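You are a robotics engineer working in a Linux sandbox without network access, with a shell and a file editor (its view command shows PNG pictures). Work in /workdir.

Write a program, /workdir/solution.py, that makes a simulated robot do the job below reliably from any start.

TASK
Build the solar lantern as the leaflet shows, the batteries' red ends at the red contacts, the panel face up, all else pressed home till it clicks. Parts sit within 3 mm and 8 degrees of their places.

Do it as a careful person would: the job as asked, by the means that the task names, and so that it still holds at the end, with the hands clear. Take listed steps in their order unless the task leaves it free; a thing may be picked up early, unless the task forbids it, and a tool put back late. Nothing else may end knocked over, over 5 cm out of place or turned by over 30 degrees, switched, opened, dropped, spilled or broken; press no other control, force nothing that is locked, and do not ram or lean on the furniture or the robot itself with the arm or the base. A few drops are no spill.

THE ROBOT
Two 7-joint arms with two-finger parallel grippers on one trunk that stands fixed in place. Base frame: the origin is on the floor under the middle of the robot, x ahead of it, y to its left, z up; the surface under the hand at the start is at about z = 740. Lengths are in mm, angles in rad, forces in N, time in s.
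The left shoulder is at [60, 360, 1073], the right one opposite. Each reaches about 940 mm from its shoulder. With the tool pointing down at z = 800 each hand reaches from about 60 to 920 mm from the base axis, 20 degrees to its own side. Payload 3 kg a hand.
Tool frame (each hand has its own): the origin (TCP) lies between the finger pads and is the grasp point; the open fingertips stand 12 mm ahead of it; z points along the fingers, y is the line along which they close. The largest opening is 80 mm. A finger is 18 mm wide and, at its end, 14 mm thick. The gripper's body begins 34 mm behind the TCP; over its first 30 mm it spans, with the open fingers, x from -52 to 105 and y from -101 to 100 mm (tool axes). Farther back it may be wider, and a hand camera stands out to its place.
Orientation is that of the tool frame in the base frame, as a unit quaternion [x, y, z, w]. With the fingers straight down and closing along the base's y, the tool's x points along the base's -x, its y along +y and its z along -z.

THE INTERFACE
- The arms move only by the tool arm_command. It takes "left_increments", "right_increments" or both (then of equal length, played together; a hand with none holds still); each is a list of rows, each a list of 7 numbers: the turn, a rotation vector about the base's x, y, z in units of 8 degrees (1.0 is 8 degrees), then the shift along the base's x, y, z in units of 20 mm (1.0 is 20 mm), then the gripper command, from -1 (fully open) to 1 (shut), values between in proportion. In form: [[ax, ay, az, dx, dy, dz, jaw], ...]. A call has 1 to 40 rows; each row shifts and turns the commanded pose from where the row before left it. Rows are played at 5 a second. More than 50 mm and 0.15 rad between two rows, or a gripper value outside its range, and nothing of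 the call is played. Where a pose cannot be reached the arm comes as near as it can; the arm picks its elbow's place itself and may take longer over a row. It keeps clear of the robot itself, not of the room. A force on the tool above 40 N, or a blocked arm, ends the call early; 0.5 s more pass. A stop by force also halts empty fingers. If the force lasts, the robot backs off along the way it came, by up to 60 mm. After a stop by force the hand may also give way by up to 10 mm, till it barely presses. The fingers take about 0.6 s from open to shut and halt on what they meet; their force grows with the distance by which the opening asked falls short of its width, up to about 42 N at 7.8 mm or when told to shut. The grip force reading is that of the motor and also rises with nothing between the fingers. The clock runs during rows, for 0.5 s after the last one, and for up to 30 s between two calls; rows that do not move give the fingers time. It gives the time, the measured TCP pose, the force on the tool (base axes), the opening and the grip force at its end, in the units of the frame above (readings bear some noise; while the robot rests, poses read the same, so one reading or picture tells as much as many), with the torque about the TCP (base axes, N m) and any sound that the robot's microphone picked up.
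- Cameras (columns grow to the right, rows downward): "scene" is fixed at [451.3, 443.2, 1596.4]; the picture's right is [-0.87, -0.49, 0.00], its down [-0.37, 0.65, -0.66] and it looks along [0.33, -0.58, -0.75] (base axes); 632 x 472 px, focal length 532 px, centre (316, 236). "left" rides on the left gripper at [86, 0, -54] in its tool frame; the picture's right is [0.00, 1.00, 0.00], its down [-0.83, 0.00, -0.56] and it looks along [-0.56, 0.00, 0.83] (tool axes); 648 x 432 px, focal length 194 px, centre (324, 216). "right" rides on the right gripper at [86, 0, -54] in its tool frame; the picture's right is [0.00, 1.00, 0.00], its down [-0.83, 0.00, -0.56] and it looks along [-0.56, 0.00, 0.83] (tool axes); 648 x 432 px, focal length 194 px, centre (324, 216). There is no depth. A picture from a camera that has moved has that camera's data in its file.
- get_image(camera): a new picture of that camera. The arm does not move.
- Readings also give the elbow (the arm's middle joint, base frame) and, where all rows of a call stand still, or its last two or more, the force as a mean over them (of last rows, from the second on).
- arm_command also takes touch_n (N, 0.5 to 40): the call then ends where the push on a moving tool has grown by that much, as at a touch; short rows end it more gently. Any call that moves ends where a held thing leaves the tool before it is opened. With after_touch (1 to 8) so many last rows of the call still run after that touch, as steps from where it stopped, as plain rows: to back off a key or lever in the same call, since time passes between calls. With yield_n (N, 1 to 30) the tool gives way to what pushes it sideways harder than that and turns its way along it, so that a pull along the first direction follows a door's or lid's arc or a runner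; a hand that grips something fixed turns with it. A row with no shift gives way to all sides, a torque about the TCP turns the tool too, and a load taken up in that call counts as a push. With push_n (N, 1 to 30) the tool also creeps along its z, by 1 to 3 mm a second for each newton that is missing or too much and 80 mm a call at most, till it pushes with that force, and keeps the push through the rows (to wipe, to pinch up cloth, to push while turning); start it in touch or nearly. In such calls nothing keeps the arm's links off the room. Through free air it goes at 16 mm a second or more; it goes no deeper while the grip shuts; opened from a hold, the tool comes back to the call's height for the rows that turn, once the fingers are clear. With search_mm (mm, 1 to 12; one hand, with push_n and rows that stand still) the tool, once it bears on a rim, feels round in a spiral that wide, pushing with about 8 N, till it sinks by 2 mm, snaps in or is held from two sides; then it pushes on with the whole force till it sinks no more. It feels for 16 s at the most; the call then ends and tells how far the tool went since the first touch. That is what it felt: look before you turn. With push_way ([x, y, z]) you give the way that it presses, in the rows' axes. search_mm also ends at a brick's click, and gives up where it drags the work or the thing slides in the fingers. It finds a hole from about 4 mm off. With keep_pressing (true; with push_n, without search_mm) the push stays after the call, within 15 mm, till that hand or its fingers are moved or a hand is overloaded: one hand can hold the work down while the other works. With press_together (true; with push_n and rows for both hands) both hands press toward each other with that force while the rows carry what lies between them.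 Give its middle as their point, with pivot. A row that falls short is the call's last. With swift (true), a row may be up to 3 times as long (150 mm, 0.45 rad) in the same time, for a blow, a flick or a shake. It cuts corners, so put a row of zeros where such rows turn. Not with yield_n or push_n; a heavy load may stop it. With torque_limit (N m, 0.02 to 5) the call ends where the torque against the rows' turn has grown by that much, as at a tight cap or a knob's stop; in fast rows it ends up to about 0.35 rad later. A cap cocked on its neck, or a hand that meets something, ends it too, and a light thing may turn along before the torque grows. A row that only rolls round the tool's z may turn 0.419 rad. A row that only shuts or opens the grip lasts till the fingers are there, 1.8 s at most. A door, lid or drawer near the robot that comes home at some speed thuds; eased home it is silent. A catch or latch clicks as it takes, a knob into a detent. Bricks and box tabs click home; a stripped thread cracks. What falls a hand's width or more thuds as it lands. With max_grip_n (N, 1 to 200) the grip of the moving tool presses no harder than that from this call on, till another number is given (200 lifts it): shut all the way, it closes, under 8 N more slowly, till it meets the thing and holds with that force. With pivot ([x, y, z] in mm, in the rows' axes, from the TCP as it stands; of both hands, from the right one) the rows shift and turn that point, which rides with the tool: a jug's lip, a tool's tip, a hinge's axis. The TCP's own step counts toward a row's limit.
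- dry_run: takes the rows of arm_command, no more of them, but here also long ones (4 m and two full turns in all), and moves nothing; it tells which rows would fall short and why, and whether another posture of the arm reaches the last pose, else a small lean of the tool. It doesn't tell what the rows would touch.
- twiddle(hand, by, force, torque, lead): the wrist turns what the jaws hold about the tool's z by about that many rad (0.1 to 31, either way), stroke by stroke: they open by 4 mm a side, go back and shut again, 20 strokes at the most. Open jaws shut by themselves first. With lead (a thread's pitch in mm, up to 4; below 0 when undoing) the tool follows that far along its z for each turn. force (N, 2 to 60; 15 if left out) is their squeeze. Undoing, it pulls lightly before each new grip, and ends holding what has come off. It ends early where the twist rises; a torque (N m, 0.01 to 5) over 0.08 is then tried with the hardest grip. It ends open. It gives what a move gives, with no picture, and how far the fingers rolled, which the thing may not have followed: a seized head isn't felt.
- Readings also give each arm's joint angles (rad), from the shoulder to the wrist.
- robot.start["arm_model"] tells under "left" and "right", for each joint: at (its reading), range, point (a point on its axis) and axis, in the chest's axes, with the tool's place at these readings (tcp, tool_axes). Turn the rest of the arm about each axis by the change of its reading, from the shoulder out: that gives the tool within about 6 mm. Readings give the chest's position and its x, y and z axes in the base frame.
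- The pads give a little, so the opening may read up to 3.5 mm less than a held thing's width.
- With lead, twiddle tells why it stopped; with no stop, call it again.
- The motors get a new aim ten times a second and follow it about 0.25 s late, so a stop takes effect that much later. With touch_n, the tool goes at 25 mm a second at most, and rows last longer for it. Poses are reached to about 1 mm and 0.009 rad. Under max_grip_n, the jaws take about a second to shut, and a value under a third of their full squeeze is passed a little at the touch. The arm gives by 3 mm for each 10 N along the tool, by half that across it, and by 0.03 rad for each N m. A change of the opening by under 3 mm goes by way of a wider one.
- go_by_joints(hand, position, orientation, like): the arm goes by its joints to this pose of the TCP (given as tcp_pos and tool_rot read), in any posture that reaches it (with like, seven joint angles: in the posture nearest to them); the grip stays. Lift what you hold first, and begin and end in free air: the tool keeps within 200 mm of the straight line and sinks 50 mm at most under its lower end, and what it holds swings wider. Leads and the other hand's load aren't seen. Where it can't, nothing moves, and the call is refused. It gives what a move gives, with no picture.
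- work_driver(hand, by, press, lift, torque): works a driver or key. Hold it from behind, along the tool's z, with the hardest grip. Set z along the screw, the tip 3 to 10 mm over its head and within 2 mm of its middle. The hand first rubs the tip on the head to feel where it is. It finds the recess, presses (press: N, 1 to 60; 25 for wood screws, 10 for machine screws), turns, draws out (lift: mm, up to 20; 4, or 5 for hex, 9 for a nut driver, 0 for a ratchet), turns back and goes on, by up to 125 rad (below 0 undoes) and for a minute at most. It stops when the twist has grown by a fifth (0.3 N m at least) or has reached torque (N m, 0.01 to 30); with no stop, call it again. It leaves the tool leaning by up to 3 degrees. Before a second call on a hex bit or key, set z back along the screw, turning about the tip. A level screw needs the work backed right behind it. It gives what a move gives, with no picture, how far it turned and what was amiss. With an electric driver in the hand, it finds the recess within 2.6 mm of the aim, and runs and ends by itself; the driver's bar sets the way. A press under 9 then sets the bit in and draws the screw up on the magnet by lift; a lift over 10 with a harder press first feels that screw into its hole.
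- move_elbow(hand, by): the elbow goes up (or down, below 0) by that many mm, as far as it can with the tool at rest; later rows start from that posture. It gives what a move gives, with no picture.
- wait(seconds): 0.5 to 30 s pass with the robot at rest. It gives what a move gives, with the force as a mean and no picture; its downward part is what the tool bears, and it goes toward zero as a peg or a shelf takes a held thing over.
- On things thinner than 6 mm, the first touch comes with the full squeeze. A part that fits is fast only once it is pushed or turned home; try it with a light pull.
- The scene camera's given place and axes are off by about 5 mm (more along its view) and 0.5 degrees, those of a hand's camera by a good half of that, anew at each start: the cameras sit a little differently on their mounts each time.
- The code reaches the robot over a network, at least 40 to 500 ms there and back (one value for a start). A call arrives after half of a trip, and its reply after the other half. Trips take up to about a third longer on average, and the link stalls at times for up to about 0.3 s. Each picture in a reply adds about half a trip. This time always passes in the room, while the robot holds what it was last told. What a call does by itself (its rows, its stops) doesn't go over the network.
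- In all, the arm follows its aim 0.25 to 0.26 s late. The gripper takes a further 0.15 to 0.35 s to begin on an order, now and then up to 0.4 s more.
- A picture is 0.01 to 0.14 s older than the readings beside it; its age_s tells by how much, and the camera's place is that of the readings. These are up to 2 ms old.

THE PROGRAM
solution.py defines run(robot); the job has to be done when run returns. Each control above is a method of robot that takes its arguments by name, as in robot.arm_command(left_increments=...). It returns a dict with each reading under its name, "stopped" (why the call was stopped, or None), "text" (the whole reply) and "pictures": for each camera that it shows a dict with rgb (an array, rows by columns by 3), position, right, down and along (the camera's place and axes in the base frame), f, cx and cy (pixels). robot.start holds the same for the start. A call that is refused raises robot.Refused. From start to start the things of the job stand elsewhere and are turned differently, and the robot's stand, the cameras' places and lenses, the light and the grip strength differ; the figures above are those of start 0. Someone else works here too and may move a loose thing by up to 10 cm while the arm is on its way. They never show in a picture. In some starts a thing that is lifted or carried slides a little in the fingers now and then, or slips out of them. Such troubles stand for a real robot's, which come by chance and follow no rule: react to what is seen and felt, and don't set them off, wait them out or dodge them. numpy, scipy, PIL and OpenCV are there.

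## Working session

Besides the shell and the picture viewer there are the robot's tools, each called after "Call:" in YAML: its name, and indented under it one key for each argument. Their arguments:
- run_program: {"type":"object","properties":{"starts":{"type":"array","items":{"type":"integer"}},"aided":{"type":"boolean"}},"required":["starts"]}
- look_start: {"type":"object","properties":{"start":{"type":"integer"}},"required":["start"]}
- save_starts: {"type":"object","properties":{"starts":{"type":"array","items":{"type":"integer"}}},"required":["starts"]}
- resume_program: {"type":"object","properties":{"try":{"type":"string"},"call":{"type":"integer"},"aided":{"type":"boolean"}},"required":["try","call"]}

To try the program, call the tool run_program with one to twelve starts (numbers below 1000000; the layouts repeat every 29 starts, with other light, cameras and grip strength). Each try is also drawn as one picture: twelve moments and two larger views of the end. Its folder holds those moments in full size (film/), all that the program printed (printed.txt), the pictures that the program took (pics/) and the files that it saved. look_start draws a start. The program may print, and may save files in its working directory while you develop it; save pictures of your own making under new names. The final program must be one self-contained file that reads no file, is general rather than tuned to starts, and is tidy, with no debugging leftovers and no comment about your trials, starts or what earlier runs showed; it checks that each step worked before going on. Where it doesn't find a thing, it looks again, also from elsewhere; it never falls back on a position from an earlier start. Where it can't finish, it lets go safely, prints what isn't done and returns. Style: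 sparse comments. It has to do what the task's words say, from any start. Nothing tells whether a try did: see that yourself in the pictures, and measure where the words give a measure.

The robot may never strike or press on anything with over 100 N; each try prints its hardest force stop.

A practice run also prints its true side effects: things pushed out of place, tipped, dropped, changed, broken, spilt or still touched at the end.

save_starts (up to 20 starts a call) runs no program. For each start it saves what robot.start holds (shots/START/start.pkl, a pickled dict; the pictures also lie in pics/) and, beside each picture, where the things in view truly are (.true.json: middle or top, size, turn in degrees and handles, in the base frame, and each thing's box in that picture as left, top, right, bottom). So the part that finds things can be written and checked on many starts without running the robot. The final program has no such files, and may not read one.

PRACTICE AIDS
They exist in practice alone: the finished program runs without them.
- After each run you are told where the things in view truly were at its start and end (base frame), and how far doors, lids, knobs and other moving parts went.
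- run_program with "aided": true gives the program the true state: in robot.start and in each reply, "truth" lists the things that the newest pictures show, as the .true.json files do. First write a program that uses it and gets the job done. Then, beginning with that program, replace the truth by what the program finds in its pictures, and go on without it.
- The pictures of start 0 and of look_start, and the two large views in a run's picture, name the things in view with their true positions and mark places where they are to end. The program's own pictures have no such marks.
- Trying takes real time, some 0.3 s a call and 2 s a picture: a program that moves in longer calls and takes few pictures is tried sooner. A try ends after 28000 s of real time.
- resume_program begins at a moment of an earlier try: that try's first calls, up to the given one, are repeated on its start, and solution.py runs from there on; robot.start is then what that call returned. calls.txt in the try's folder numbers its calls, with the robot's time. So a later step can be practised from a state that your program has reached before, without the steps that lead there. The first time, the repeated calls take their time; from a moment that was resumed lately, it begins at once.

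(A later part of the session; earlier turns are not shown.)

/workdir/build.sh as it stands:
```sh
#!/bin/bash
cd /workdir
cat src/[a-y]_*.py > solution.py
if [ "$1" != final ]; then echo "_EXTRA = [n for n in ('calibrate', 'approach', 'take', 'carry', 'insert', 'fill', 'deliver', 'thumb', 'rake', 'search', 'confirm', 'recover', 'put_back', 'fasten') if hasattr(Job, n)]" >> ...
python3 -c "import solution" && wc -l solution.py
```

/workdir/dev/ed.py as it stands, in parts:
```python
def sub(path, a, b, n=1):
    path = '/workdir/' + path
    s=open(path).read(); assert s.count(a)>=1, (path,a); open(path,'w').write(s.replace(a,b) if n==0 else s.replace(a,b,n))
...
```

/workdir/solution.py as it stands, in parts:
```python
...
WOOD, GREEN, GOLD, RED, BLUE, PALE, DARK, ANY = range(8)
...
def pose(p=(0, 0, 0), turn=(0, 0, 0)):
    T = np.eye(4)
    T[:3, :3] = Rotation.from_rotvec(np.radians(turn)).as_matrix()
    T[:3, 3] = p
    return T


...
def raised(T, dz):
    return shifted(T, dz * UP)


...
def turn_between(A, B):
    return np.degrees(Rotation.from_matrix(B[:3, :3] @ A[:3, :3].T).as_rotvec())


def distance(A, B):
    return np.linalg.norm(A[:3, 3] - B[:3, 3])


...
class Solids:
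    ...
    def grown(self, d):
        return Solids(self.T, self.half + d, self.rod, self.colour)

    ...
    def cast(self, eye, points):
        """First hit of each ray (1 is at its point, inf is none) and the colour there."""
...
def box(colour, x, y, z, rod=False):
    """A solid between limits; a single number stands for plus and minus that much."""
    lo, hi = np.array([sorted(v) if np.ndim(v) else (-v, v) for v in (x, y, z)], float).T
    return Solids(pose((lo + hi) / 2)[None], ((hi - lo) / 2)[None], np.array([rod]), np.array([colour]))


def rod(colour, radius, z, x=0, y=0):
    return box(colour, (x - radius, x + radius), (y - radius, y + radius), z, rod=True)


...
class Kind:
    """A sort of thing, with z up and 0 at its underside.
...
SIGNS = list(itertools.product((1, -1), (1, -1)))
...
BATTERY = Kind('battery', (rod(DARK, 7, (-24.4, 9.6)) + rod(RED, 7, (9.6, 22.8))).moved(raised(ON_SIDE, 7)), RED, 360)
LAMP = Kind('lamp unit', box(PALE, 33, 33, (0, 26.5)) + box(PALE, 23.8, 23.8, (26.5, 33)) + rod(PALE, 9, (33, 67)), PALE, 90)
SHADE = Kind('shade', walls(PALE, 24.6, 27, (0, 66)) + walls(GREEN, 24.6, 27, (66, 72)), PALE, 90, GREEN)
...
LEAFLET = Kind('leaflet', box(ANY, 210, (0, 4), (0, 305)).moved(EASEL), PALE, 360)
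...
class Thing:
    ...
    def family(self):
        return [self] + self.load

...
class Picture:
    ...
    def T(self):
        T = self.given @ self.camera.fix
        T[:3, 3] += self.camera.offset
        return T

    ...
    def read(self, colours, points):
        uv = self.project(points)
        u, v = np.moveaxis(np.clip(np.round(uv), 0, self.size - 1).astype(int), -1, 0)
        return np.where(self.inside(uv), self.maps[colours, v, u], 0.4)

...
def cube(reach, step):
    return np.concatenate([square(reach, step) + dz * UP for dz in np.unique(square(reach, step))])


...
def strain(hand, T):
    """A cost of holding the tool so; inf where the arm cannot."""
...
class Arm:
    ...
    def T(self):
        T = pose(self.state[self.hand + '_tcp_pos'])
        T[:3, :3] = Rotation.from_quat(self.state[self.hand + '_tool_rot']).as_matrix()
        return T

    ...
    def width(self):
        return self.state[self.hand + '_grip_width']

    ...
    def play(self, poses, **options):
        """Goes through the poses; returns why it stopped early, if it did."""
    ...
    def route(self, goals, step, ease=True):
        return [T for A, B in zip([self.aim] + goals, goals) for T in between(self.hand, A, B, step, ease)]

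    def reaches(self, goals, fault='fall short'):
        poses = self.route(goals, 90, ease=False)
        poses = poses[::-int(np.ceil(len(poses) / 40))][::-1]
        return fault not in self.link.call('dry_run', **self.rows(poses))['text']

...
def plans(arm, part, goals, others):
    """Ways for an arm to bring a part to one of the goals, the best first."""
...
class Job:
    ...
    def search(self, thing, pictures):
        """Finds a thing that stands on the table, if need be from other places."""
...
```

```bash
cd /workdir && sed -n 1,330p src/f_job.py
```

```text
# ---------------------------------------------------------------- the job

STANDING = (ROOF, FOOT, FRAME, REST, SHADE, LAMP, HOLDER)
SURVEY = {'left': [(680, 80, 950), (660, -40, 970), (640, 170, 970)],
          'right': [(680, -230, 950), (660, -100, 970), (640, -330, 970)]}
LOOKOUTS = [('right', (660, -80, 960), 0), ('left', (680, 200, 960), 20), ('right', (680, -380, 960), -20),
            ('left', (720, 60, 960), -70), ('right', (720, -220, 960), 70), ('left', (560, 40, 1020), -10)]
CRUISE = 925
SURE = 0.5


def lies(kind):
    """The ways in which a thing can lie on the table."""
    ways = [ON_SIDE] if kind is POST else [np.eye(4), ON_SIDE] if kind is SHADE else [np.eye(4)]
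    return [raised(T, TABLE - kind.solids.moved(T).lowest()) for T in ways]


def new_thing(kind):
    thing = Thing(kind, raised(np.eye(4), TABLE))
    for part, place in LOADS.get(kind, []):
        Thing(part, thing.T @ place).ride(thing)
    return thing


class Job:
    def __init__(self, robot):
        self.link = Link(robot)
        self.arms = [Arm(self.link, hand) for hand in HANDS]
        self.things, self.steps = [], list(STEPS)
        self.foot = self.plan = self.astray = None

    def others(self, *things):
        left_out = [t for thing in things if thing for t in thing.family()]
        return join(t.kind.solids.moved(t.T) for t in self.things if t not in left_out)

    def partner(self, arm):
        return self.arms[arm is self.arms[0]]

    def look(self, arm):
        reply = self.link.call('get_image', camera=arm.hand)
        robot = arm.solids()[:-2] + self.partner(arm).solids()
        return Picture(arm.camera, reply['pictures'][arm.hand], arm.T[:3, 3], robot)

    def travel(self, arm, goal, floor=0):
        way = passage(arm, goal, self.others(arm.held) + self.partner(arm).solids().grown(10), floor)
        if not way:
            raise Trouble(f'no clear way for the {arm.hand} arm')
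        arm.move(*way)

    def park(self, arm):
        goal = tool(PARK[arm.hand])
        if distance(arm.T, goal) > 30:
            way = passage(arm, goal, self.others(arm.held) + self.partner(arm).solids().grown(10), CRUISE)
            arm.play(arm.route(way if way and arm.reaches(way) else [raised(arm.aim, max(0, 1030 - arm.aim[2, 3]))], 42))
        if distance(arm.T, goal) > 30 or arm.folded(0.6):
            arm.unfold(goal)

    # ---- finding things

    def calibrate(self, arm):
        """Corrects a hand's camera by the things that it sees from several sides; returns those things and the pictures."""
        self.park(self.partner(arm))
        arm.opening = 80
        for place in SURVEY[arm.hand]:
            views = []
            for yaw in (-70, -35, 0, 35, 70):
                arm.move(tool(place, yaw + MID_TWIST[arm.hand] / 4))
                views.append(self.look(arm))
            views = [views[i] for i in (2, 1, 3, 0, 4)]
            self.things = [find_leaflet(views)]
            for thing in map(new_thing, STANDING):
                if hunt(thing, [thing.T], views[:1], self.others()) > 0.6:
                    self.things += thing.family()
            marks = [t for t in self.things[1:] if not t.carrier and np.linalg.norm(t.T[:3, 3] - views[0].eye) < 420]
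            if len(marks) >= 2:
                for n in range(2, 6):
                    fit(marks, views[:n], self.others(*marks), camera=arm.camera)
                return marks, views
        raise Trouble(f'too little in view of the {arm.hand} camera')

    def survey(self):
        """Finds all things on the table."""
        pictures, found = [], {}
        for arm in self.arms:
            marks, views = self.calibrate(arm)
            pictures += views
            found.update((t.kind, t) for t in marks)
        self.things = [find_leaflet(pictures)] + [t for thing in found.values() for t in thing.family()]
        for thing in [new_thing(kind) for kind in STANDING if kind not in found]:
            self.things += thing.family()
            self.search(thing, pictures[::2])
        self.foot = next(t for t in self.things if t.kind is FOOT)
        # The nearest post comes last: its seat is the easiest to fill with a post that has fallen.
        posts = sorted((step for step in STEPS if step[0] is POST), key=lambda step: -(self.foot.T @ step[1])[0, 3])
        self.steps = [posts.pop(0) if step[0] is POST else step for step in STEPS]

    def look_round(self):
        """Yields pictures of the table from many places."""
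        for hand, place, yaw in LOOKOUTS:
            arm = self.arms[HANDS.index(hand)]
            if not self.partner(arm).held:
                self.park(self.partner(arm))
                self.travel(arm, tool(place, yaw), CRUISE)
                yield self.look(arm)

    def look_at(self, place):
        """Pictures of a place from several sides."""
        arm, pictures = self.arms[int(place[1] < -50)], []
        self.park(self.partner(arm))
        if arm.folded():
            self.park(arm)
        arm.opening = 80
        for T in viewpoints(arm.hand, place, self.others()):
            way = passage(arm, T, self.others().grown(15))
            if way and arm.reaches(way):
                arm.move(*way)
                pictures.append(self.look(arm))
        return pictures

    def search(self, thing, pictures):
        """Finds a thing that stands on the table, if need be from other places."""
        before, lie = thing.T, lies(thing.kind)[:1]
        for pic in itertools.chain(pictures[-1:], self.look_round()):
            pictures = [other for other in pictures[-5:] if other is not pic] + [pic]
            if hunt(thing, lie, pictures, self.others(thing)) > SURE:
                return
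            thing.put(before)
        raise Trouble(f'cannot find the {thing.kind.name}')

    def retrieve(self, part, guesses):
        """Finds a part that has gone astray, however it lies."""
        part.ride(None)
        others, centre, best = self.others(part), np.r_[part.middle()[:2], TABLE + 20], (SURE, None, None)
        part.put(shifted(part.T, centre - part.middle()))
        for wide in (False, True):
            pictures = list(self.look_round()) if wide else self.look_at(centre)
            for place in strays(part.kind, pictures, others) if pictures else []:
                close = pictures if not wide and np.linalg.norm(place - centre) < 45 else self.look_at(place)
                if len(close) < 2:
                    continue
                place = min(strays(part.kind, close, others) or [place], key=lambda p: np.linalg.norm(p - place))
                found = [(tumbled(part, place, guesses, close, others), part.T, close)]
                if hunt(part, lies(part.kind), close, others, reach=40):
                    found.append((sureness(part, close, others) + 0.06, part.T, close))
                best = max([best] + found, key=lambda f: f[0])
                if best[0] > 0.65:
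                    break
            if best[0] > 0.65 - 0.15 * wide and best[2]:
                part.put(best[1])
                if part.kind is PANEL:
                    read_lines(part, best[2])
                if part.kind is POST:
                    read_point(part, guesses, best[2])
                return
        raise Trouble(f'cannot find the {part.kind.name}')

    def follow(self, thing, pic, least):
        """Looks for a thing that has been moved a little way; returns whether it was found."""
        before = thing.T
        found = hunt(thing, [before], [pic], self.others(thing), reach=140) > least
        if found and thing.kind.period % 360 or found and any(t.kind is LAMP for t in thing.load):
            turns = [thing.T @ spin(yaw) for yaw in range(0, 360, thing.kind.period % 360 or 90)]
            thing.put(min(turns, key=lambda T: np.linalg.norm(turn_between(T, before))))
        if found and thing.kind is POST:
            read_point(thing, [shifted(before, thing.middle() - apply(before, 59 * UP))], [pic])
        if not found:
            thing.put(before)
        return found

    def locate(self, thing, pic):
        """Measures a thing that should be in the picture."""
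        before = thing.T
        if thing.carrier:
            self.locate(thing.carrier, pic)
            score, share = likeness(thing.solids(), thing.kind.key, [pic], self.others(thing))
            if score[0] > SURE or share < 0.2:
                return
        elif settle(thing, [pic], self.others(thing)) > SURE:
            return
        else:
            thing.put(before)
            if self.follow(thing, pic, SURE):
                return
        if thing.kind.bites:
            self.retrieve(thing, [before])
        else:
            self.search(thing, [pic])

    def review(self, pic, wanted=None):
        """Checks that things are still where they were; returns how far the most moved one went."""
        before = [t.T for t in self.things]
        for thing in self.things:
            if thing.carrier or thing.kind is LEAFLET or wanted in thing.family() or any(thing is a.held for a in self.arms):
                continue
            score, share = likeness(thing.solids(), thing.kind.key, [pic], self.others(thing))
            if share > 0.6 and score[0] < 0.5 and np.linalg.norm(thing.T[:3, 3] - pic.eye) < 450:
                self.follow(thing, pic, max(SURE, score[0] + 0.2))
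        if wanted:
            self.locate(wanted, pic)
        return max(distance(t.T, T) for t, T in zip(self.things, before))

    # ---- choosing

    def loose(self):
        return [t for t in self.things if t.kind.bites and t.carrier is not self.foot]

    def ways(self, part, goals, without=None):
        others = self.others(part, without)
        return sorted((plan for arm in self.arms for plan in plans(arm, part, goals, others)), key=lambda plan: plan.cost)

    def free_spots(self, part, near, yaw):
        """Poses on the table with room all round."""
        others, rated = self.others(part), []
        lie = spin(yaw) @ lies(part.kind)[0]
        middle = part.solids(lie).T[:, :3, 3].mean(0) * (1, 1, 0)
        for x, y in itertools.product(range(585, 800, 30), range(-420, 330, 30)):
            T = shifted(lie, (x, y, 0) - middle)
            room = part.solids(T).gap(others, 90)
            if room > 22:
                rated.append((np.hypot(x - near[0], y - near[1]) - 3 * room, x, y, T))
        return [r[-1] for r in sorted(rated, key=lambda r: r[:3])]

    def relays(self, part, goals):
        """Ways to set a part down where it can be taken afresh, with the cost of both legs."""
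        found, T = [], part.T
        for turn in (0, 45, -45):
            for spot in self.free_spots(part, (620, goals[0][1, 3]), heading(goals[0] @ DOWN) + turn)[:16:2]:
                first = self.ways(part, alike(part.kind, spot))[:1] if distance(spot, T) > 15 else []
                part.T = spot
                second = self.ways(part, goals)[:1] if first else []
                part.T = T
                if second:
                    first[0].cost += second[0].cost + 3
                    found += first
        return found

    def clearings(self, part, goals):
        """Ways to move a loose neighbour that is in the hand's way."""
        found = []
        for other in self.loose():
            if other.carrier or other is part or min(distance(other.T, part.T), distance(other.T, goals[0])) > 200:
                continue
            then = self.ways(part, goals, other)[:1] or self.ways(part, [raised(part.T, 60)], other)[:1]
            if not then or self.ways(part, [raised(part.T, 60)]) and not self.ways(part, goals, other):
                continue
            spots = [T for T in self.free_spots(other, other.T[:2, 3], heading(other.T @ DOWN))
                     if min(distance(T, part.T), distance(T, goals[0])) > 170]
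            for first in self.ways(other, [G for T in spots[:6] for G in alike(other.kind, T)])[:1] if spots else []:
                first.cost += then[0].cost + 5
                found.append(first)
        return found

    def rescues(self, part):
        """Ways to bring a part that is of no use as it lies into the open, as upright as a hand can turn it."""
        spots, rolls = self.free_spots(part, (650, part.T[1, 3]), 0), range(0, 360, 15 if part.kind is POST else 90)
        for lean, drop in ((0, 0), (25, 0), (45, 0), (45, 25), (65, 0), (65, 25), (80, 45), (90, 0)):
            if not spots or lean and (part.kind in (POST, BATTERY) or lean > tilt(part.T @ DOWN) - 30):
                break
            place = part.solids(spots[0]).T[:, :3, 3].mean(0)
            goals = [spin(yaw) @ pose(turn=(0, lean, 0)) @ lies(part.kind)[0] @ spin(roll)
                     for yaw in range(0, 360, 30) for roll in rolls]
            goals = [shifted(T, place - part.solids(T).T[:, :3, 3].mean(0)) for T in goals]
            found = self.ways(part, [raised(T, TABLE + drop - part.solids(T).lowest()) for T in goals])
            if found:
                return found
        return []

    def reachable(self, options):
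        """The cheapest of the plans that the robot itself says it can reach."""
        for plan in sorted(options, key=lambda plan: plan.cost)[:12]:
            arm, pick, place = plan.arm, plan.origin @ plan.grasp, plan.goal @ plan.grasp
            via = [detour(pick, raised(place, HOVER))] if max(tilt(pick), tilt(place)) > 60 else []
            way = [backed(pick, HOVER), pick, *via, raised(place, HOVER), place]
            self.park(self.partner(arm))
            if arm.folded() or not arm.reaches(way):
                self.park(arm)
                if not arm.reaches(way):
                    continue
            return plan
        return None

    def choose(self, parts, seat):
        """The next move towards filling a seat with one of the parts, if there is one."""
        goals = alike(parts[0].kind, self.foot.T @ seat)
        options = [plan for part in parts for plan in self.ways(part, goals)]
        for plan in options:
            plan.seat = inv(self.foot.T) @ plan.goal
        plan = self.reachable([plan for plan in options if plan.cost < 12 or plan.part.kind is POST])
        if not plan:
            plan = self.reachable(options + [plan for part in parts
                                             for plan in self.relays(part, goals) + self.clearings(part, goals)])
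        return plan or self.reachable([plan for part in parts if not part.carrier for plan in self.rescues(part)])

    # ---- handling

    def rake(self, part):
        """Draws a part that no hand can take into the open, and finds it there; returns whether it could."""
        for arm, T, pull, behind in itertools.islice(rakings(self.arms, part, self.others(part)), 8):
            height = part.solids().highest() - TABLE + 10
            self.park(self.partner(arm))
            arm.opening = 0
            route = passage(arm, raised(T, max(height, HOVER)), self.others() + self.partner(arm).solids())
            if route and arm.reaches(route + [T, shifted(T, pull)]):
                arm.move(*route, raised(T, height))
                arm.feel(height + 5, 2, 1.2)
                if behind:
                    arm.move(raised(arm.aim, 1), step=1)
                    arm.feel(np.linalg.norm(pull), 8, 3, unit(pull))
                else:
                    arm.play(arm.route([shifted(arm.aim, pull)], 2.5, ease=False), push_n=2.5, push_way=[0, 0, -1])
                arm.move(raised(arm.aim, HOVER), step=12)
                self.retrieve(part, [shifted(part.T, pull), part.T])
                return True
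        return False

    def approach(self, kind, seat):
        """Brings a hand over the part to be moved next, and sees that it is still there."""
        for _ in range(10):
            parts = [t for t in self.loose() if t.kind is kind]
            way_in = join(kind.solids.moved(raised(self.foot.T @ seat, dz)) for dz in (0, 15, 30))
            parts = [t for t in parts if t.solids().gap(way_in) < 3] or parts
            plan = self.choose(parts, seat)
            if not plan:
                if any(self.rake(t) for t in parts if not t.carrier):
                    continue
                for pic in self.look_round():
                    self.review(pic)
                raise Trouble(f'no way to bring the {kind.name} to its place')
```

```bash
cd /workdir && sed -n 331,640p src/f_job.py
```

```text
            arm, part = plan.arm, plan.part
            arm.opening = plan.opening
            pick = part.T @ plan.grasp
            over = backed(pick, max(HOVER, CRUISE - 25 - pick[2, 3]))
            self.travel(arm, over, CRUISE - 25)
            if self.review(self.look(arm), part) > 6 or distance(arm.T, over) > 10:
                continue
            arm.move(backed(part.T @ plan.grasp, 38), step=25)
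            before = part.T
            self.locate(part, self.look(arm))
            if distance(before, part.T) < 6 and distance(arm.T, part.T @ plan.grasp) < 50:
                return plan
        raise Trouble(f'the {kind.name} does not stay put')

    def take(self, plan):
        arm, part = plan.arm, plan.part
        pick, plan.origin, self.astray = part.T @ plan.grasp, part.T, part
        arm.move(backed(pick, 30), step=10)
        if arm.feel(27, 4, 4, (pick - backed(pick, 1))[:3, 3]):
            raise Trouble(f'the fingers met something over the {part.kind.name}')
        arm.move(pick, step=1.5)
        for _ in range(5):
            if abs(arm.T[2, 3] - pick[2, 3]) < 0.7 and arm.solids().lowest() > TABLE + 0.65:
                break
            arm.move(backed(pick, 1.5), pick, step=1.5)
        arm.jaws(0)
        if abs(arm.width - plan.width + 1) > 3:
            raise Trouble(f'the grip on the {part.kind.name} is {arm.width} mm wide')
        part.ride(None)
        arm.bite = plan.width
        arm.held, arm.grasp, self.astray = part, plan.grasp @ pose((inv(pick) @ arm.T)[:3, 3] * (1, 0, 1)), None
        arm.move(raised(arm.aim, 30), step=10)

    def target(self, plan):
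        return plan.goal if plan.seat is None else self.foot.T @ plan.seat

    def carry(self, plan):
        """Takes the held part to well over its goal, and sees that nothing there has moved."""
        arm, part = plan.arm, plan.part
        for _ in range(4):
            goal = self.target(plan)
            self.travel(arm, raised(goal, hover(goal, self.others(part))) @ arm.grasp)
            pic = self.look(arm)
            in_view = likeness(self.foot.solids(), GREEN, [pic], self.others(self.foot))[1] > 0.3
            if self.review(pic, self.foot if in_view and plan.seat is not None else None) < 8:
                return
        raise Trouble('things do not stay put')

    def watch(self, plan):
        """Brings the other hand to where its camera sees the held part from the side; returns the arms that see it."""
        arm, part, helper = plan.arm, plan.part, self.partner(plan.arm)
        drop = part.T[2, 3] - self.target(plan)[2, 3] - part.kind.entry
        hands = join(arm.solids().moved(pose(-dz * UP)).grown(15) for dz in (0, drop / 2, drop + 15))
        others = self.others() + hands + forearm(arm.T, np.array(arm.state[arm.hand + '_elbow']))
        helper.opening = 80
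        for T in lookouts(helper.hand, part, arm.T, arm.width, drop, self.others(part), others)[:12]:
            way = passage(helper, T, others)
            if way and helper.reaches(way):
                helper.move(*way)
                if arm.reaches([raised(self.target(plan), -20) @ arm.grasp], 'other arm'):
                    return [arm, helper]
        self.park(helper)
        return [arm]

    def view_lantern(self, arms):
        """Pictures of the lantern, each camera tied to it so that its errors drop out."""
        foot, before = self.foot, self.foot.T
        pictures = [self.look(arm) for arm in arms]
        if settle(foot, pictures, self.others(foot)) < SURE:
            foot.put(before)
            self.follow(foot, pictures[-1], SURE)
            raise Trouble('the lantern is not where it was')
        for pic in pictures:
            T = foot.T
            fit([foot], [pic], self.others(foot), (1, 1, 0.5, 0.01, 0.01, 0.3), radii=(2, 1.5))
            pic.given = T @ inv(foot.T) @ pic.given
            foot.put(T)
        return pictures

    def measure(self, plan, arms):
        """Sees how the part sits in the fingers."""
        arm, part = plan.arm, plan.part
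        pictures = [self.look(a) for a in arms] if plan.seat is None else self.view_lantern(arms)
        arm.check_grip()
        if in_fingers(part, arm.T, plan.width, pictures, self.others(part)) > SURE:
            arm.grasp = inv(part.T) @ arm.T
        part.put(arm.T @ inv(arm.grasp))

    def lower(self, arm, seat):
        """Lowers the held part till it can drop into its seat; returns whether it got there.

        Pressed in while gripped, it would wrench the joints below it.
        """
        part, kind = arm.held, arm.held.kind
        for force in (2, 2, 2.5, 2.5):
            bottom = arm.solids().lowest() + 2 if kind is PANEL else part.T[2, 3]
            left = bottom - seat[2, 3] - (6 if kind is ROOF else 2.6)
            if left < 0.8 or not arm.feel(left, force, 0.7) or part.T[2, 3] - seat[2, 3] < kind.entry - 2.5:
                return True
        return False

    def press(self, arm, seat):
        """Presses the held part home; returns whether it went in."""
        part, kind, snaps = arm.held, arm.held.kind, self.link.snaps
        arm.feel(kind.entry + 10, 3, 1.4)
        arm.push(kind.press, 8)
        if self.link.snaps == snaps and part.T[2, 3] - seat[2, 3] < kind.entry - 3:
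            arm.push(kind.press + 8, 10)
        arm.push(1, 7)
        return self.link.snaps > snaps or part.T[2, 3] - seat[2, 3] < kind.entry / 2

    def insert(self, plan, arms):
        """Brings the held part into its seat."""
        arm, part, kind, silent = plan.arm, plan.part, plan.part.kind, 0
        for nudge in ((0, 0), (0, 0), (1.2, 0), (-1.2, 0), (0, 1.2), (0, -1.2)):
            arm.move(raised(self.target(plan), kind.entry + 9) @ arm.grasp, step=18)
            self.measure(plan, arms)
            seat, snaps = self.target(plan), self.link.snaps
            arm.move(seat @ pose((*nudge, kind.entry + 4)) @ arm.grasp, step=3)
            entered = self.lower(arm, seat) if kind.gentle or kind is PANEL else self.press(arm, seat)
            part.clicked = kind.press > 0 and self.link.snaps > snaps
            if part.clicked:
                return
            arm.check_grip()
            silent += entered
            if entered and (kind is not POST or plan.origin[2, 2] > 0.9):
                return
            arm.move(raised(arm.aim, 10 + 10 * entered), step=5)
            if silent == 2:
                plan.origin, arm.grasp = plan.origin @ OTHER_END, OTHER_END @ arm.grasp
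                self.put_back(plan)
                raise Trouble('the post is upside down')
        raise Trouble(f'the {kind.name} does not go in')

    def let_go(self, arm):
        part, arm.held = arm.held, None
        arm.jaws(min(80, arm.bite + part.kind.narrow))
        arm.move(raised(arm.aim, HOVER), step=16)

    def confirm(self, plan, arms):
        """Whether the part that was let go is seen in its seat."""
        part = plan.part
        pictures = self.view_lantern(arms)
        part.put(self.target(plan))
        fit([part], pictures, self.others(part), (2, 2, 2, 3, 3, 3), radii=(5, 3, 2, 1.5), leeway=1)
        sure = max(sureness(part, [pic], self.others(part)) for pic in pictures)
        return sure > SURE and part.misfit(self.target(plan)) < 5

    def book(self, part, step, T):
        """Counts a part as in its seat."""
        self.steps, self.astray = [other for other in self.steps if other is not step], None
        part.put(T)
        part.ride(self.foot)

    def deliver(self, plan):
        """Takes the held part to its goal."""
        arm, part = plan.arm, plan.part
        self.carry(plan)
        arms = self.watch(plan)
        self.measure(plan, arms)
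        if plan.seat is None:
            arm.move(raised(plan.goal, 8) @ arm.grasp, step=12)
            arm.feel(14, 2.5, 1.2)
            part.put(plan.goal)
            self.let_go(arm)
            if part.kind is not POST and tilt(plan.goal @ DOWN) > 5:
                self.retrieve(part, [])
            return
        self.insert(plan, arms)
        self.astray = part
        self.let_go(arm)
        if not part.clicked and not self.confirm(plan, arms):
            raise Trouble(f'the {part.kind.name} is not seen in its seat')
        self.book(part, self.steps[0], self.target(plan))
        self.park(self.partner(arm))

    def put_back(self, plan):
        """Returns the held part to where it was taken from."""
        arm, part = plan.arm, plan.part
        self.travel(arm, raised(plan.origin, hover(plan.origin, self.others(part))) @ arm.grasp)
        arm.move(raised(plan.origin, 30) @ arm.grasp, step=12)
        arm.feel(36, 2.5, 1.4)
        self.astray = part
        self.let_go(arm)

    def recover(self, plan):
        """Gets the hands clear after a mishap, and finds a part that has gone astray."""
        arm, part = plan.arm, plan.part
        if arm.held and arm.lost():
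            arm.held, self.astray = None, part
        if not arm.held:
            arm.jaws(min(80, max(arm.width, plan.width + part.kind.narrow)))
        arm.move(raised(arm.aim, max(20, CRUISE - arm.aim[2, 3])), step=16)
        self.park(self.partner(arm))
        if not arm.held:
            self.park(arm)
        if not self.astray:
            return
        steps = list(itertools.takewhile(lambda step: step[0] is part.kind, self.steps))
        self.retrieve(part, [plan.origin] + [self.foot.T @ seat for _, seat in steps])
        self.astray = None
        for step, yaw in itertools.product(steps, (0, 90) if part.kind is PANEL else (0,)):
            for T in alike(part.kind, self.foot.T @ step[1] @ spin(yaw)):
                if part.misfit(raised(T, np.clip(part.T[2, 3] - T[2, 3], 0, part.kind.entry - 4))) < 3.5:
                    return self.book(part, step, T)

    # ---- pressing home

    def unlatched(self):
        """How many of the seated parts have not clicked, or have popped loose again."""
        return sum(t.kind.press > 0 for t in self.foot.load) - self.link.snaps + self.link.pops

    def thumb(self, part, force):
        """Presses on a seated part with the fingertips, if a hand can get at it."""
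        for arm, opening, T, way in thumbings(self.arms, part, self.others(part))[:6]:
            near = shifted(T, -8 * way)
            far = near @ pose((0, 0, -45))
            self.park(self.partner(arm))
            arm.opening = opening
            route = passage(arm, far, self.others() + self.partner(arm).solids())
            if route and arm.reaches(route + [near, T]):
                arm.move(*route)
                arm.move(near, step=12)
                snaps = self.link.snaps
                if arm.feel(16, 2, 0.6, way) and self.link.snaps == snaps:
                    arm.coax(force, way)
                if not part.clicked and self.link.snaps == snaps:
                    arm.push(part.kind.press + 8, 10)
                    arm.push(1, 7)
                part.clicked |= self.link.snaps > snaps
                arm.move(shifted(arm.aim, -8 * way), far, step=8)
                return

    def fasten(self):
        """Presses on the seated parts till every joint has been heard to close; the lamp's pops most readily."""
        parts = [t for t in self.foot.load[::-1] if t.kind.press]
        lamp = [t for t in parts if t.kind is LAMP]
        order = ([t for t in parts if not t.clicked] + lamp + [t for t in parts if t.kind.gentle] + lamp
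                 + [t for t in parts if t.kind is POST])
        for force, part in itertools.product((3.5, 5, 7), order):
            if self.unlatched() > 0:
                self.thumb(part, force if part.clicked else 8)
        self.link.snaps += min(0, self.unlatched())

    # ---- the whole

    def fill(self):
        """Fills the next seat of the lantern, whatever goes wrong on the way."""
        count, trouble, failures = len(self.steps), None, 0
        for _ in range(12):
            try:
                if trouble and self.plan:
                    self.recover(self.plan)
                trouble = None
                if len(self.steps) < count:
                    return self.fasten()
                if self.plan and self.plan.arm.held and failures >= 2:
                    self.put_back(self.plan)
                    self.recover(self.plan)
                if not (self.plan and self.plan.arm.held):
                    self.plan, failures = self.approach(*self.steps[0]), 0
                    self.take(self.plan)
                self.deliver(self.plan)
            except Trouble as mishap:
                print(f'{mishap}; trying again')
                trouble, failures = mishap, failures + 1
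                if failures > 4:
                    break
        raise Trouble(trouble or 'too many tries')

    def set_down(self, arm):
        """Puts the held part back, or else straight down."""
        try:
            self.put_back(self.plan)
        except Trouble:
            if arm.held:
                arm.feel(arm.solids().lowest() - TABLE, 2.5, 4)
                self.let_go(arm)

    def withdraw(self):
        """Lets go of what is still held and takes the hands clear."""
        for arm in sorted(self.arms, key=lambda arm: arm.held is not None):
            try:
                if arm.held:
                    self.set_down(arm)
                self.park(arm)
            except Trouble as trouble:
                print(f'Not done: clearing the {arm.hand} hand ({trouble})')


def run(robot):
    job = Job(robot)
    try:
        job.survey()
        while job.steps:
            job.fill()
            if job.unlatched():
                raise Trouble('a joint does not click shut')
    except Trouble as trouble:
        print(f'Not done: {", ".join(kind.name for kind, _ in job.steps) or "pressing home"} ({trouble})')
    job.withdraw()
```

```bash
cd /workdir && cp -r src /tmp/src_041 && awk 'length>124 {print FILENAME": "FNR": "length}' src/*.py | wc -l; awk 'length>120' src/*.py | wc -l; awk 'length>120 {print FILENAME":"FNR":"length": "$0}' src/*.py; python3 -m pyflakes --version; cat dev/ed.py
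```

```text
9
20
src/a_geom.py:102:124:         return (self.T[:, None, :3, 3] + (signs * self.half[:, None]) @ self.T[:, :3, :3].transpose(0, 2, 1)).reshape(-1, 3)
src/b_shapes.py:16:127:         """bites are heights on the part, depths in the pads and perhaps a shift across them and another width; the best first.
src/b_shapes.py:41:125: LAMP = Kind('lamp unit', box(PALE, 33, 33, (0, 26.5)) + box(PALE, 23.8, 23.8, (26.5, 33)) + rod(PALE, 9, (33, 67)), PALE, 90)
src/b_shapes.py:51:127:             + join(box(DARK, (x + 6.5 * a, x + 8.5 * a), (16.5 * b, 21.5 * b), (6, 10)) for x in (-15, -60) for a, b in SIGNS),
src/b_shapes.py:58:126: LAMP.handled(18, [(56, 0), (60, 0), (56, 4), (61, 8.5), (13, 14, 0, 66), (13, 24, 0, 66)], entry=18, wide=20, round_grip=True)
src/b_shapes.py:73:122: STEPS = [(BATTERY, pose((0, 15, 20))), (BATTERY, pose((0, -15, 20))), (LAMP, pose((0, 0, 16))), (SHADE, pose((0, 0, 42))),
src/c_vision.py:307:125:         points = points[(t > 0.95) & ~np.isin(behind, (colour, ANY)) & np.isinf(pic.robot.grown(3).cast(pic.eye, points)[0])]
src/c_vision.py:316:123:     """Looks within reach of its old place for a thing that lies in one of the given ways; returns how sure the find is."""
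src/c_vision.py:344:121:     """Places in space where the pictures agree on a part's colours, unexplained by known things; the likeliest first."""
src/c_vision.py:396:121:         ranked = [best_near(part, [turned(T, size * turn, (T @ inv(middle))[:3, 3]) for turn in turns], pictures, others,
src/e_plan.py:16:134:     bites = [(spin(yaw) @ pose((x, 0, height)) @ swings @ pose((0, 0, -depth)), 0.4 * i + 13 * (x != 0 or width != kind.width), width)
src/e_plan.py:111:128:             rated += [(strain(arm.hand, T) + 8 / room + distance(arm.T, T) / 100 + np.linalg.norm(turn_between(arm.T, T)) / 200,
src/e_plan.py:135:121:     """Yields arms, poses and pulls for raking a part out with the shut fingertips, and whether from behind or on top."""
src/e_plan.py:141:127:     turns = [tool((0, 0, 0), yaw, lean) @ pose((0, 0, -12)) for yaw in range(0, 360, 15) for lean in (0, 15, -15, 30, -30, 45)]
src/e_plan.py:187:124:     for yaw, away, height, lean in itertools.product(range(-180, 180, 15), (0, 60, 120, 200), (890, 925, 970), (0, 20, 40)):
src/e_plan.py:206:124:     for yaw, away, height, lean in itertools.product(range(-120, 121, 15), (160, 200, 250, 310), (865, 900, 945), (20, 40)):
src/f_job.py:56:121:             arm.play(arm.route(way if way and arm.reaches(way) else [raised(arm.aim, max(0, 1030 - arm.aim[2, 3]))], 42))
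src/f_job.py:63:124:         """Corrects a hand's camera by the things that it sees from several sides; returns those things and the pictures."""
src/f_job.py:195:125:             if thing.carrier or thing.kind is LEAFLET or wanted in thing.family() or any(thing is a.held for a in self.arms):
src/f_job.py:211:122:         return sorted((plan for arm in self.arms for plan in plans(arm, part, goals, others)), key=lambda plan: plan.cost)
def sub(path, a, b, n=1):
    path = '/workdir/' + path
    s=open(path).read(); assert s.count(a)>=1, (path,a); open(path,'w').write(s.replace(a,b) if n==0 else s.replace(a,b,n))
def cut(path, start, end, new):
    path = '/workdir/' + path
    s=open(path).read(); i=s.index(start); j=len(s) if end is None else s.index(end,i+1); open(path,'w').write(s[:i]+new+s[j:])
A,B,C,D,P,J=('src/'+n+'.py' for n in ('a_geom','b_shapes','c_vision','d_arm','e_plan','f_job'))
python3.13: No module named pyflakes
```

```bash
cd /workdir && cat > /tmp/e.py <<'EOF'
exec(open('/workdir/dev/ed.py').read())
sub(A, "        return (self.T[:, None, :3, 3] + (signs * self.half[:, None]) @ self.T[:, :3, :3].transpose(0, 2, 1)).reshape(-1, 3)",
"""        offsets = (signs * self.half[:, None]) @ self.T[:, :3, :3].transpose(0, 2, 1)
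        return (self.T[:, None, :3, 3] + offsets).reshape(-1, 3)""")
sub(B, '''        """bites are heights on the part, depths in the pads and perhaps a shift across them and another width; the best first.

        entry is its way from first touch to home. The jaws are wider than it by wide to take it, by narrow to let go.
''', '''        """How it is held and put in.

        A bite is a height on the part, a depth in the pads, and perhaps a shift across them and another width.
        entry is its way from first touch to home. The jaws are wider than it by wide to take it, by narrow to let go.
''')
sub(B, "LAMP = Kind('lamp unit', box(PALE, 33, 33, (0, 26.5)) + box(PALE, 23.8, 23.8, (26.5, 33)) + rod(PALE, 9, (33, 67)), PALE, 90)",
"LAMP = Kind('lamp unit', box(PALE, 33, 33, (0, 26.5)) + box(PALE, 23.8, 23.8, (26.5, 33)) + rod(PALE, 9, (33, 67)),\n            PALE, 90)")
sub(B, """(6, 10)) for x in (-15, -60) for a, b in SIGNS),
            PALE, 360, BLUE)""", """(6, 10))
                   for x in (-15, -60) for a, b in SIGNS), PALE, 360, BLUE)""")
sub(B, "(13, 24, 0, 66)], entry=18, wide=20", "(13, 24, 0, 66)],\n             entry=18, wide=20")
sub(B, """STEPS = [(BATTERY, pose((0, 15, 20))), (BATTERY, pose((0, -15, 20))), (LAMP, pose((0, 0, 16))), (SHADE, pose((0, 0, 42))),
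""", """STEPS = [(BATTERY, pose((0, 15, 20))), (BATTERY, pose((0, -15, 20))),
         (LAMP, pose((0, 0, 16))), (SHADE, pose((0, 0, 42))),
""")
sub(C, "        points = points[(t > 0.95) & ~np.isin(behind, (colour, ANY)) & np.isinf(pic.robot.grown(3).cast(pic.eye, points)[0])]",
"""        clear = np.isinf(pic.robot.grown(3).cast(pic.eye, points)[0])
        points = points[(t > 0.95) & ~np.isin(behind, (colour, ANY)) & clear]""")
sub(C, "Looks within reach of its old place for a thing that lies in one of the given ways; returns how sure the find is.",
"Looks near its old place for a thing that lies in one of the given ways; returns how sure the find is.")
sub(C, "Places in space where the pictures agree on a part's colours, unexplained by known things; the likeliest first.",
"Places where the pictures agree on a part's colours, unexplained by known things; the likeliest first.")
sub(C, """for turn in turns], pictures, others,
                            cube(size, size / 2), 300)""", """for turn in turns],
                            pictures, others, cube(size, size / 2), 300)""")
sub(P, """@ pose((0, 0, -depth)), 0.4 * i + 13 * (x != 0 or width != kind.width), width)
""", """@ pose((0, 0, -depth)),
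              0.4 * i + 13 * (x != 0 or width != kind.width), width)
""")
sub(P, """            rated += [(strain(arm.hand, T) + 8 / room + distance(arm.T, T) / 100 + np.linalg.norm(turn_between(arm.T, T)) / 200,
                       arm, opening, T, G[:3, :3] @ way) for arm in arms if room > 0.3]
""", """            for arm in arms if room > 0.3 else []:
                effort = distance(arm.T, T) / 100 + np.linalg.norm(turn_between(arm.T, T)) / 200
                rated.append((strain(arm.hand, T) + 8 / room + effort, arm, opening, T, G[:3, :3] @ way))
""")
sub(P, "Yields arms, poses and pulls for raking a part out with the shut fingertips, and whether from behind or on top.",
"Yields arms, poses and pulls for raking a part out with shut fingertips, and whether from behind or on top.")
sub(P, "@ pose((0, 0, -12)) for yaw in range(0, 360, 15) for lean in (0, 15, -15, 30, -30, 45)]",
"@ pose((0, 0, -12))\n             for yaw in range(0, 360, 15) for lean in (0, 15, -15, 30, -30, 45)]")
sub(P, "    for yaw, away, height, lean in itertools.product(range(-180, 180, 15), (0, 60, 120, 200), (890, 925, 970), (0, 20, 40)):",
"    choices = itertools.product(range(-180, 180, 15), (0, 60, 120, 200), (890, 925, 970), (0, 20, 40))\n    for yaw, away, height, lean in choices:")
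sub(P, "    for yaw, away, height, lean in itertools.product(range(-120, 121, 15), (160, 200, 250, 310), (865, 900, 945), (20, 40)):",
"    choices = itertools.product(range(-120, 121, 15), (160, 200, 250, 310), (865, 900, 945), (20, 40))\n    for yaw, away, height, lean in choices:")
sub(J, "            arm.play(arm.route(way if way and arm.reaches(way) else [raised(arm.aim, max(0, 1030 - arm.aim[2, 3]))], 42))",
"""            if not (way and arm.reaches(way)):
                way = [raised(arm.aim, max(0, 1030 - arm.aim[2, 3]))]
            arm.play(arm.route(way, 42))""")
sub(J, "Corrects a hand's camera by the things that it sees from several sides; returns those things and the pictures.",
"Corrects a hand's camera by things that it sees from several sides; returns those and the pictures.")
sub(J, """        before = [t.T for t in self.things]
        for thing in self.things:
            if thing.carrier or thing.kind is LEAFLET or wanted in thing.family() or any(thing is a.held for a in self.arms):
""", """        before, held = [t.T for t in self.things], [arm.held for arm in self.arms]
        for thing in self.things:
            if thing.carrier or thing.kind is LEAFLET or wanted in thing.family() or thing in held:
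""")
sub(J, "        return sorted((plan for arm in self.arms for plan in plans(arm, part, goals, others)), key=lambda plan: plan.cost)",
"""        found = [plan for arm in self.arms for plan in plans(arm, part, goals, others)]
        return sorted(found, key=lambda plan: plan.cost)""")
sub(J, """            except Trouble as mishap:
                print(f'{mishap}; trying again')""", """            except (Trouble, ValueError) as mishap:
                print(f'{mishap}; trying again')""")
sub(J, """    except Trouble as trouble:
        print(f'Not done: {", ".join""", """    except (Trouble, ValueError) as trouble:
        print(f'Not done: {", ".join""")
EOF
python3 /tmp/e.py && ./build.sh final && awk 'length>120' solution.py | wc -l
python3 - <<'EOF'
import ast,re
src=open('/workdir/solution.py').read()
t=ast.parse(src)
names=[n.name for n in ast.walk(t) if isinstance(n,(ast.FunctionDef,ast.ClassDef))]+[x.id for n in t.body if isinstance(n,ast.Assign) for tg in n.targets for x in ast.walk(tg) if isinstance(x,ast.Name)]
for n in sorted(set(names)):
    if len(re.findall(r'\b'+n+r'\b',src))<2: print('unused',n)
print([l for l in src.splitlines() if re.search(r'open\(|pickle|truth|start\d|save|debug|TODO',l)])
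print([l.strip() for l in src.splitlines() if '#' in l])
print([l.strip() for l in src.splitlines() if 'print(' in l])
EOF
```

```text
1802 solution.py
0
unused __add__
unused __getitem__
[]
['# ---------------------------------------------------------------- geometry', '# ---------------------------------------------------------------- the parts', '# ---------------------------------------------------------------- seeing', 'colour[(colour == BLUE) & (unit(rays)[:, 2] > -0.35)] = ANY  # glass mirrors the room at a low angle', '# ---------------------------------------------------------------- the arms', '# The arm comes to rest a little beside its aim, at random; the aim is known from the mean.', '# ---------------------------------------------------------------- planning', '# ---------------------------------------------------------------- the job', '# ---- finding things', '# The nearest post comes last: its seat is the easiest to fill with a post that has fallen.', '# ---- choosing', '# ---- handling', '# ---- pressing home', '# ---- the whole']
["print(f'{mishap}; trying again')", "print(f'Not done: clearing the {arm.hand} hand ({trouble})')", 'print(f\'Not done: {", ".join(kind.name for kind, _ in job.steps) or "pressing home"} ({trouble})\')']
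```

```bash
cd /workdir && cat dev/x_drop.py; (cat dev/x_drop.py; echo "_SEED, _WHAT = 11, [BATTERY, POST, LAMP, PANEL]") > /tmp/x.py; ./build.sh /tmp/x.py
```

```text
import random as _rnd
_drop = {'left': None, 'rng': None}
_tk = Job.take
def _tk2(job, plan):
    _tk(job, plan)
    if _drop['left'] is None:
        _drop['rng'] = g = _rnd.Random(int(job.foot.T[0, 3]) // 4 + _SEED); _drop['left'] = list(_WHAT)
    if plan.seat is not None and plan.part.kind in _drop['left']:
        _drop['left'].remove(plan.part.kind); arm = plan.arm; goal = job.target(plan)
        way = passage(arm, raised(goal, hover(goal, job.others(plan.part))) @ arm.grasp, job.others(plan.part) + job.partner(arm).solids().grown(10))
        poses = arm.route(way, 42); k = _drop['rng'].randint(0, len(poses) * 4 // 5)
        if k > 2: arm.play(poses[:k - 2])
        arm.opening = plan.part.kind.width + 10
        arm.play(poses[max(k - 2, 0):k + 3]); _log('DEVDROP', plan.part.kind.name, k, len(poses), arm.T[:3, 3]); arm.jaws(0)
        arm.check_grip()
Job.take = _tk2
1918 solution.py
```

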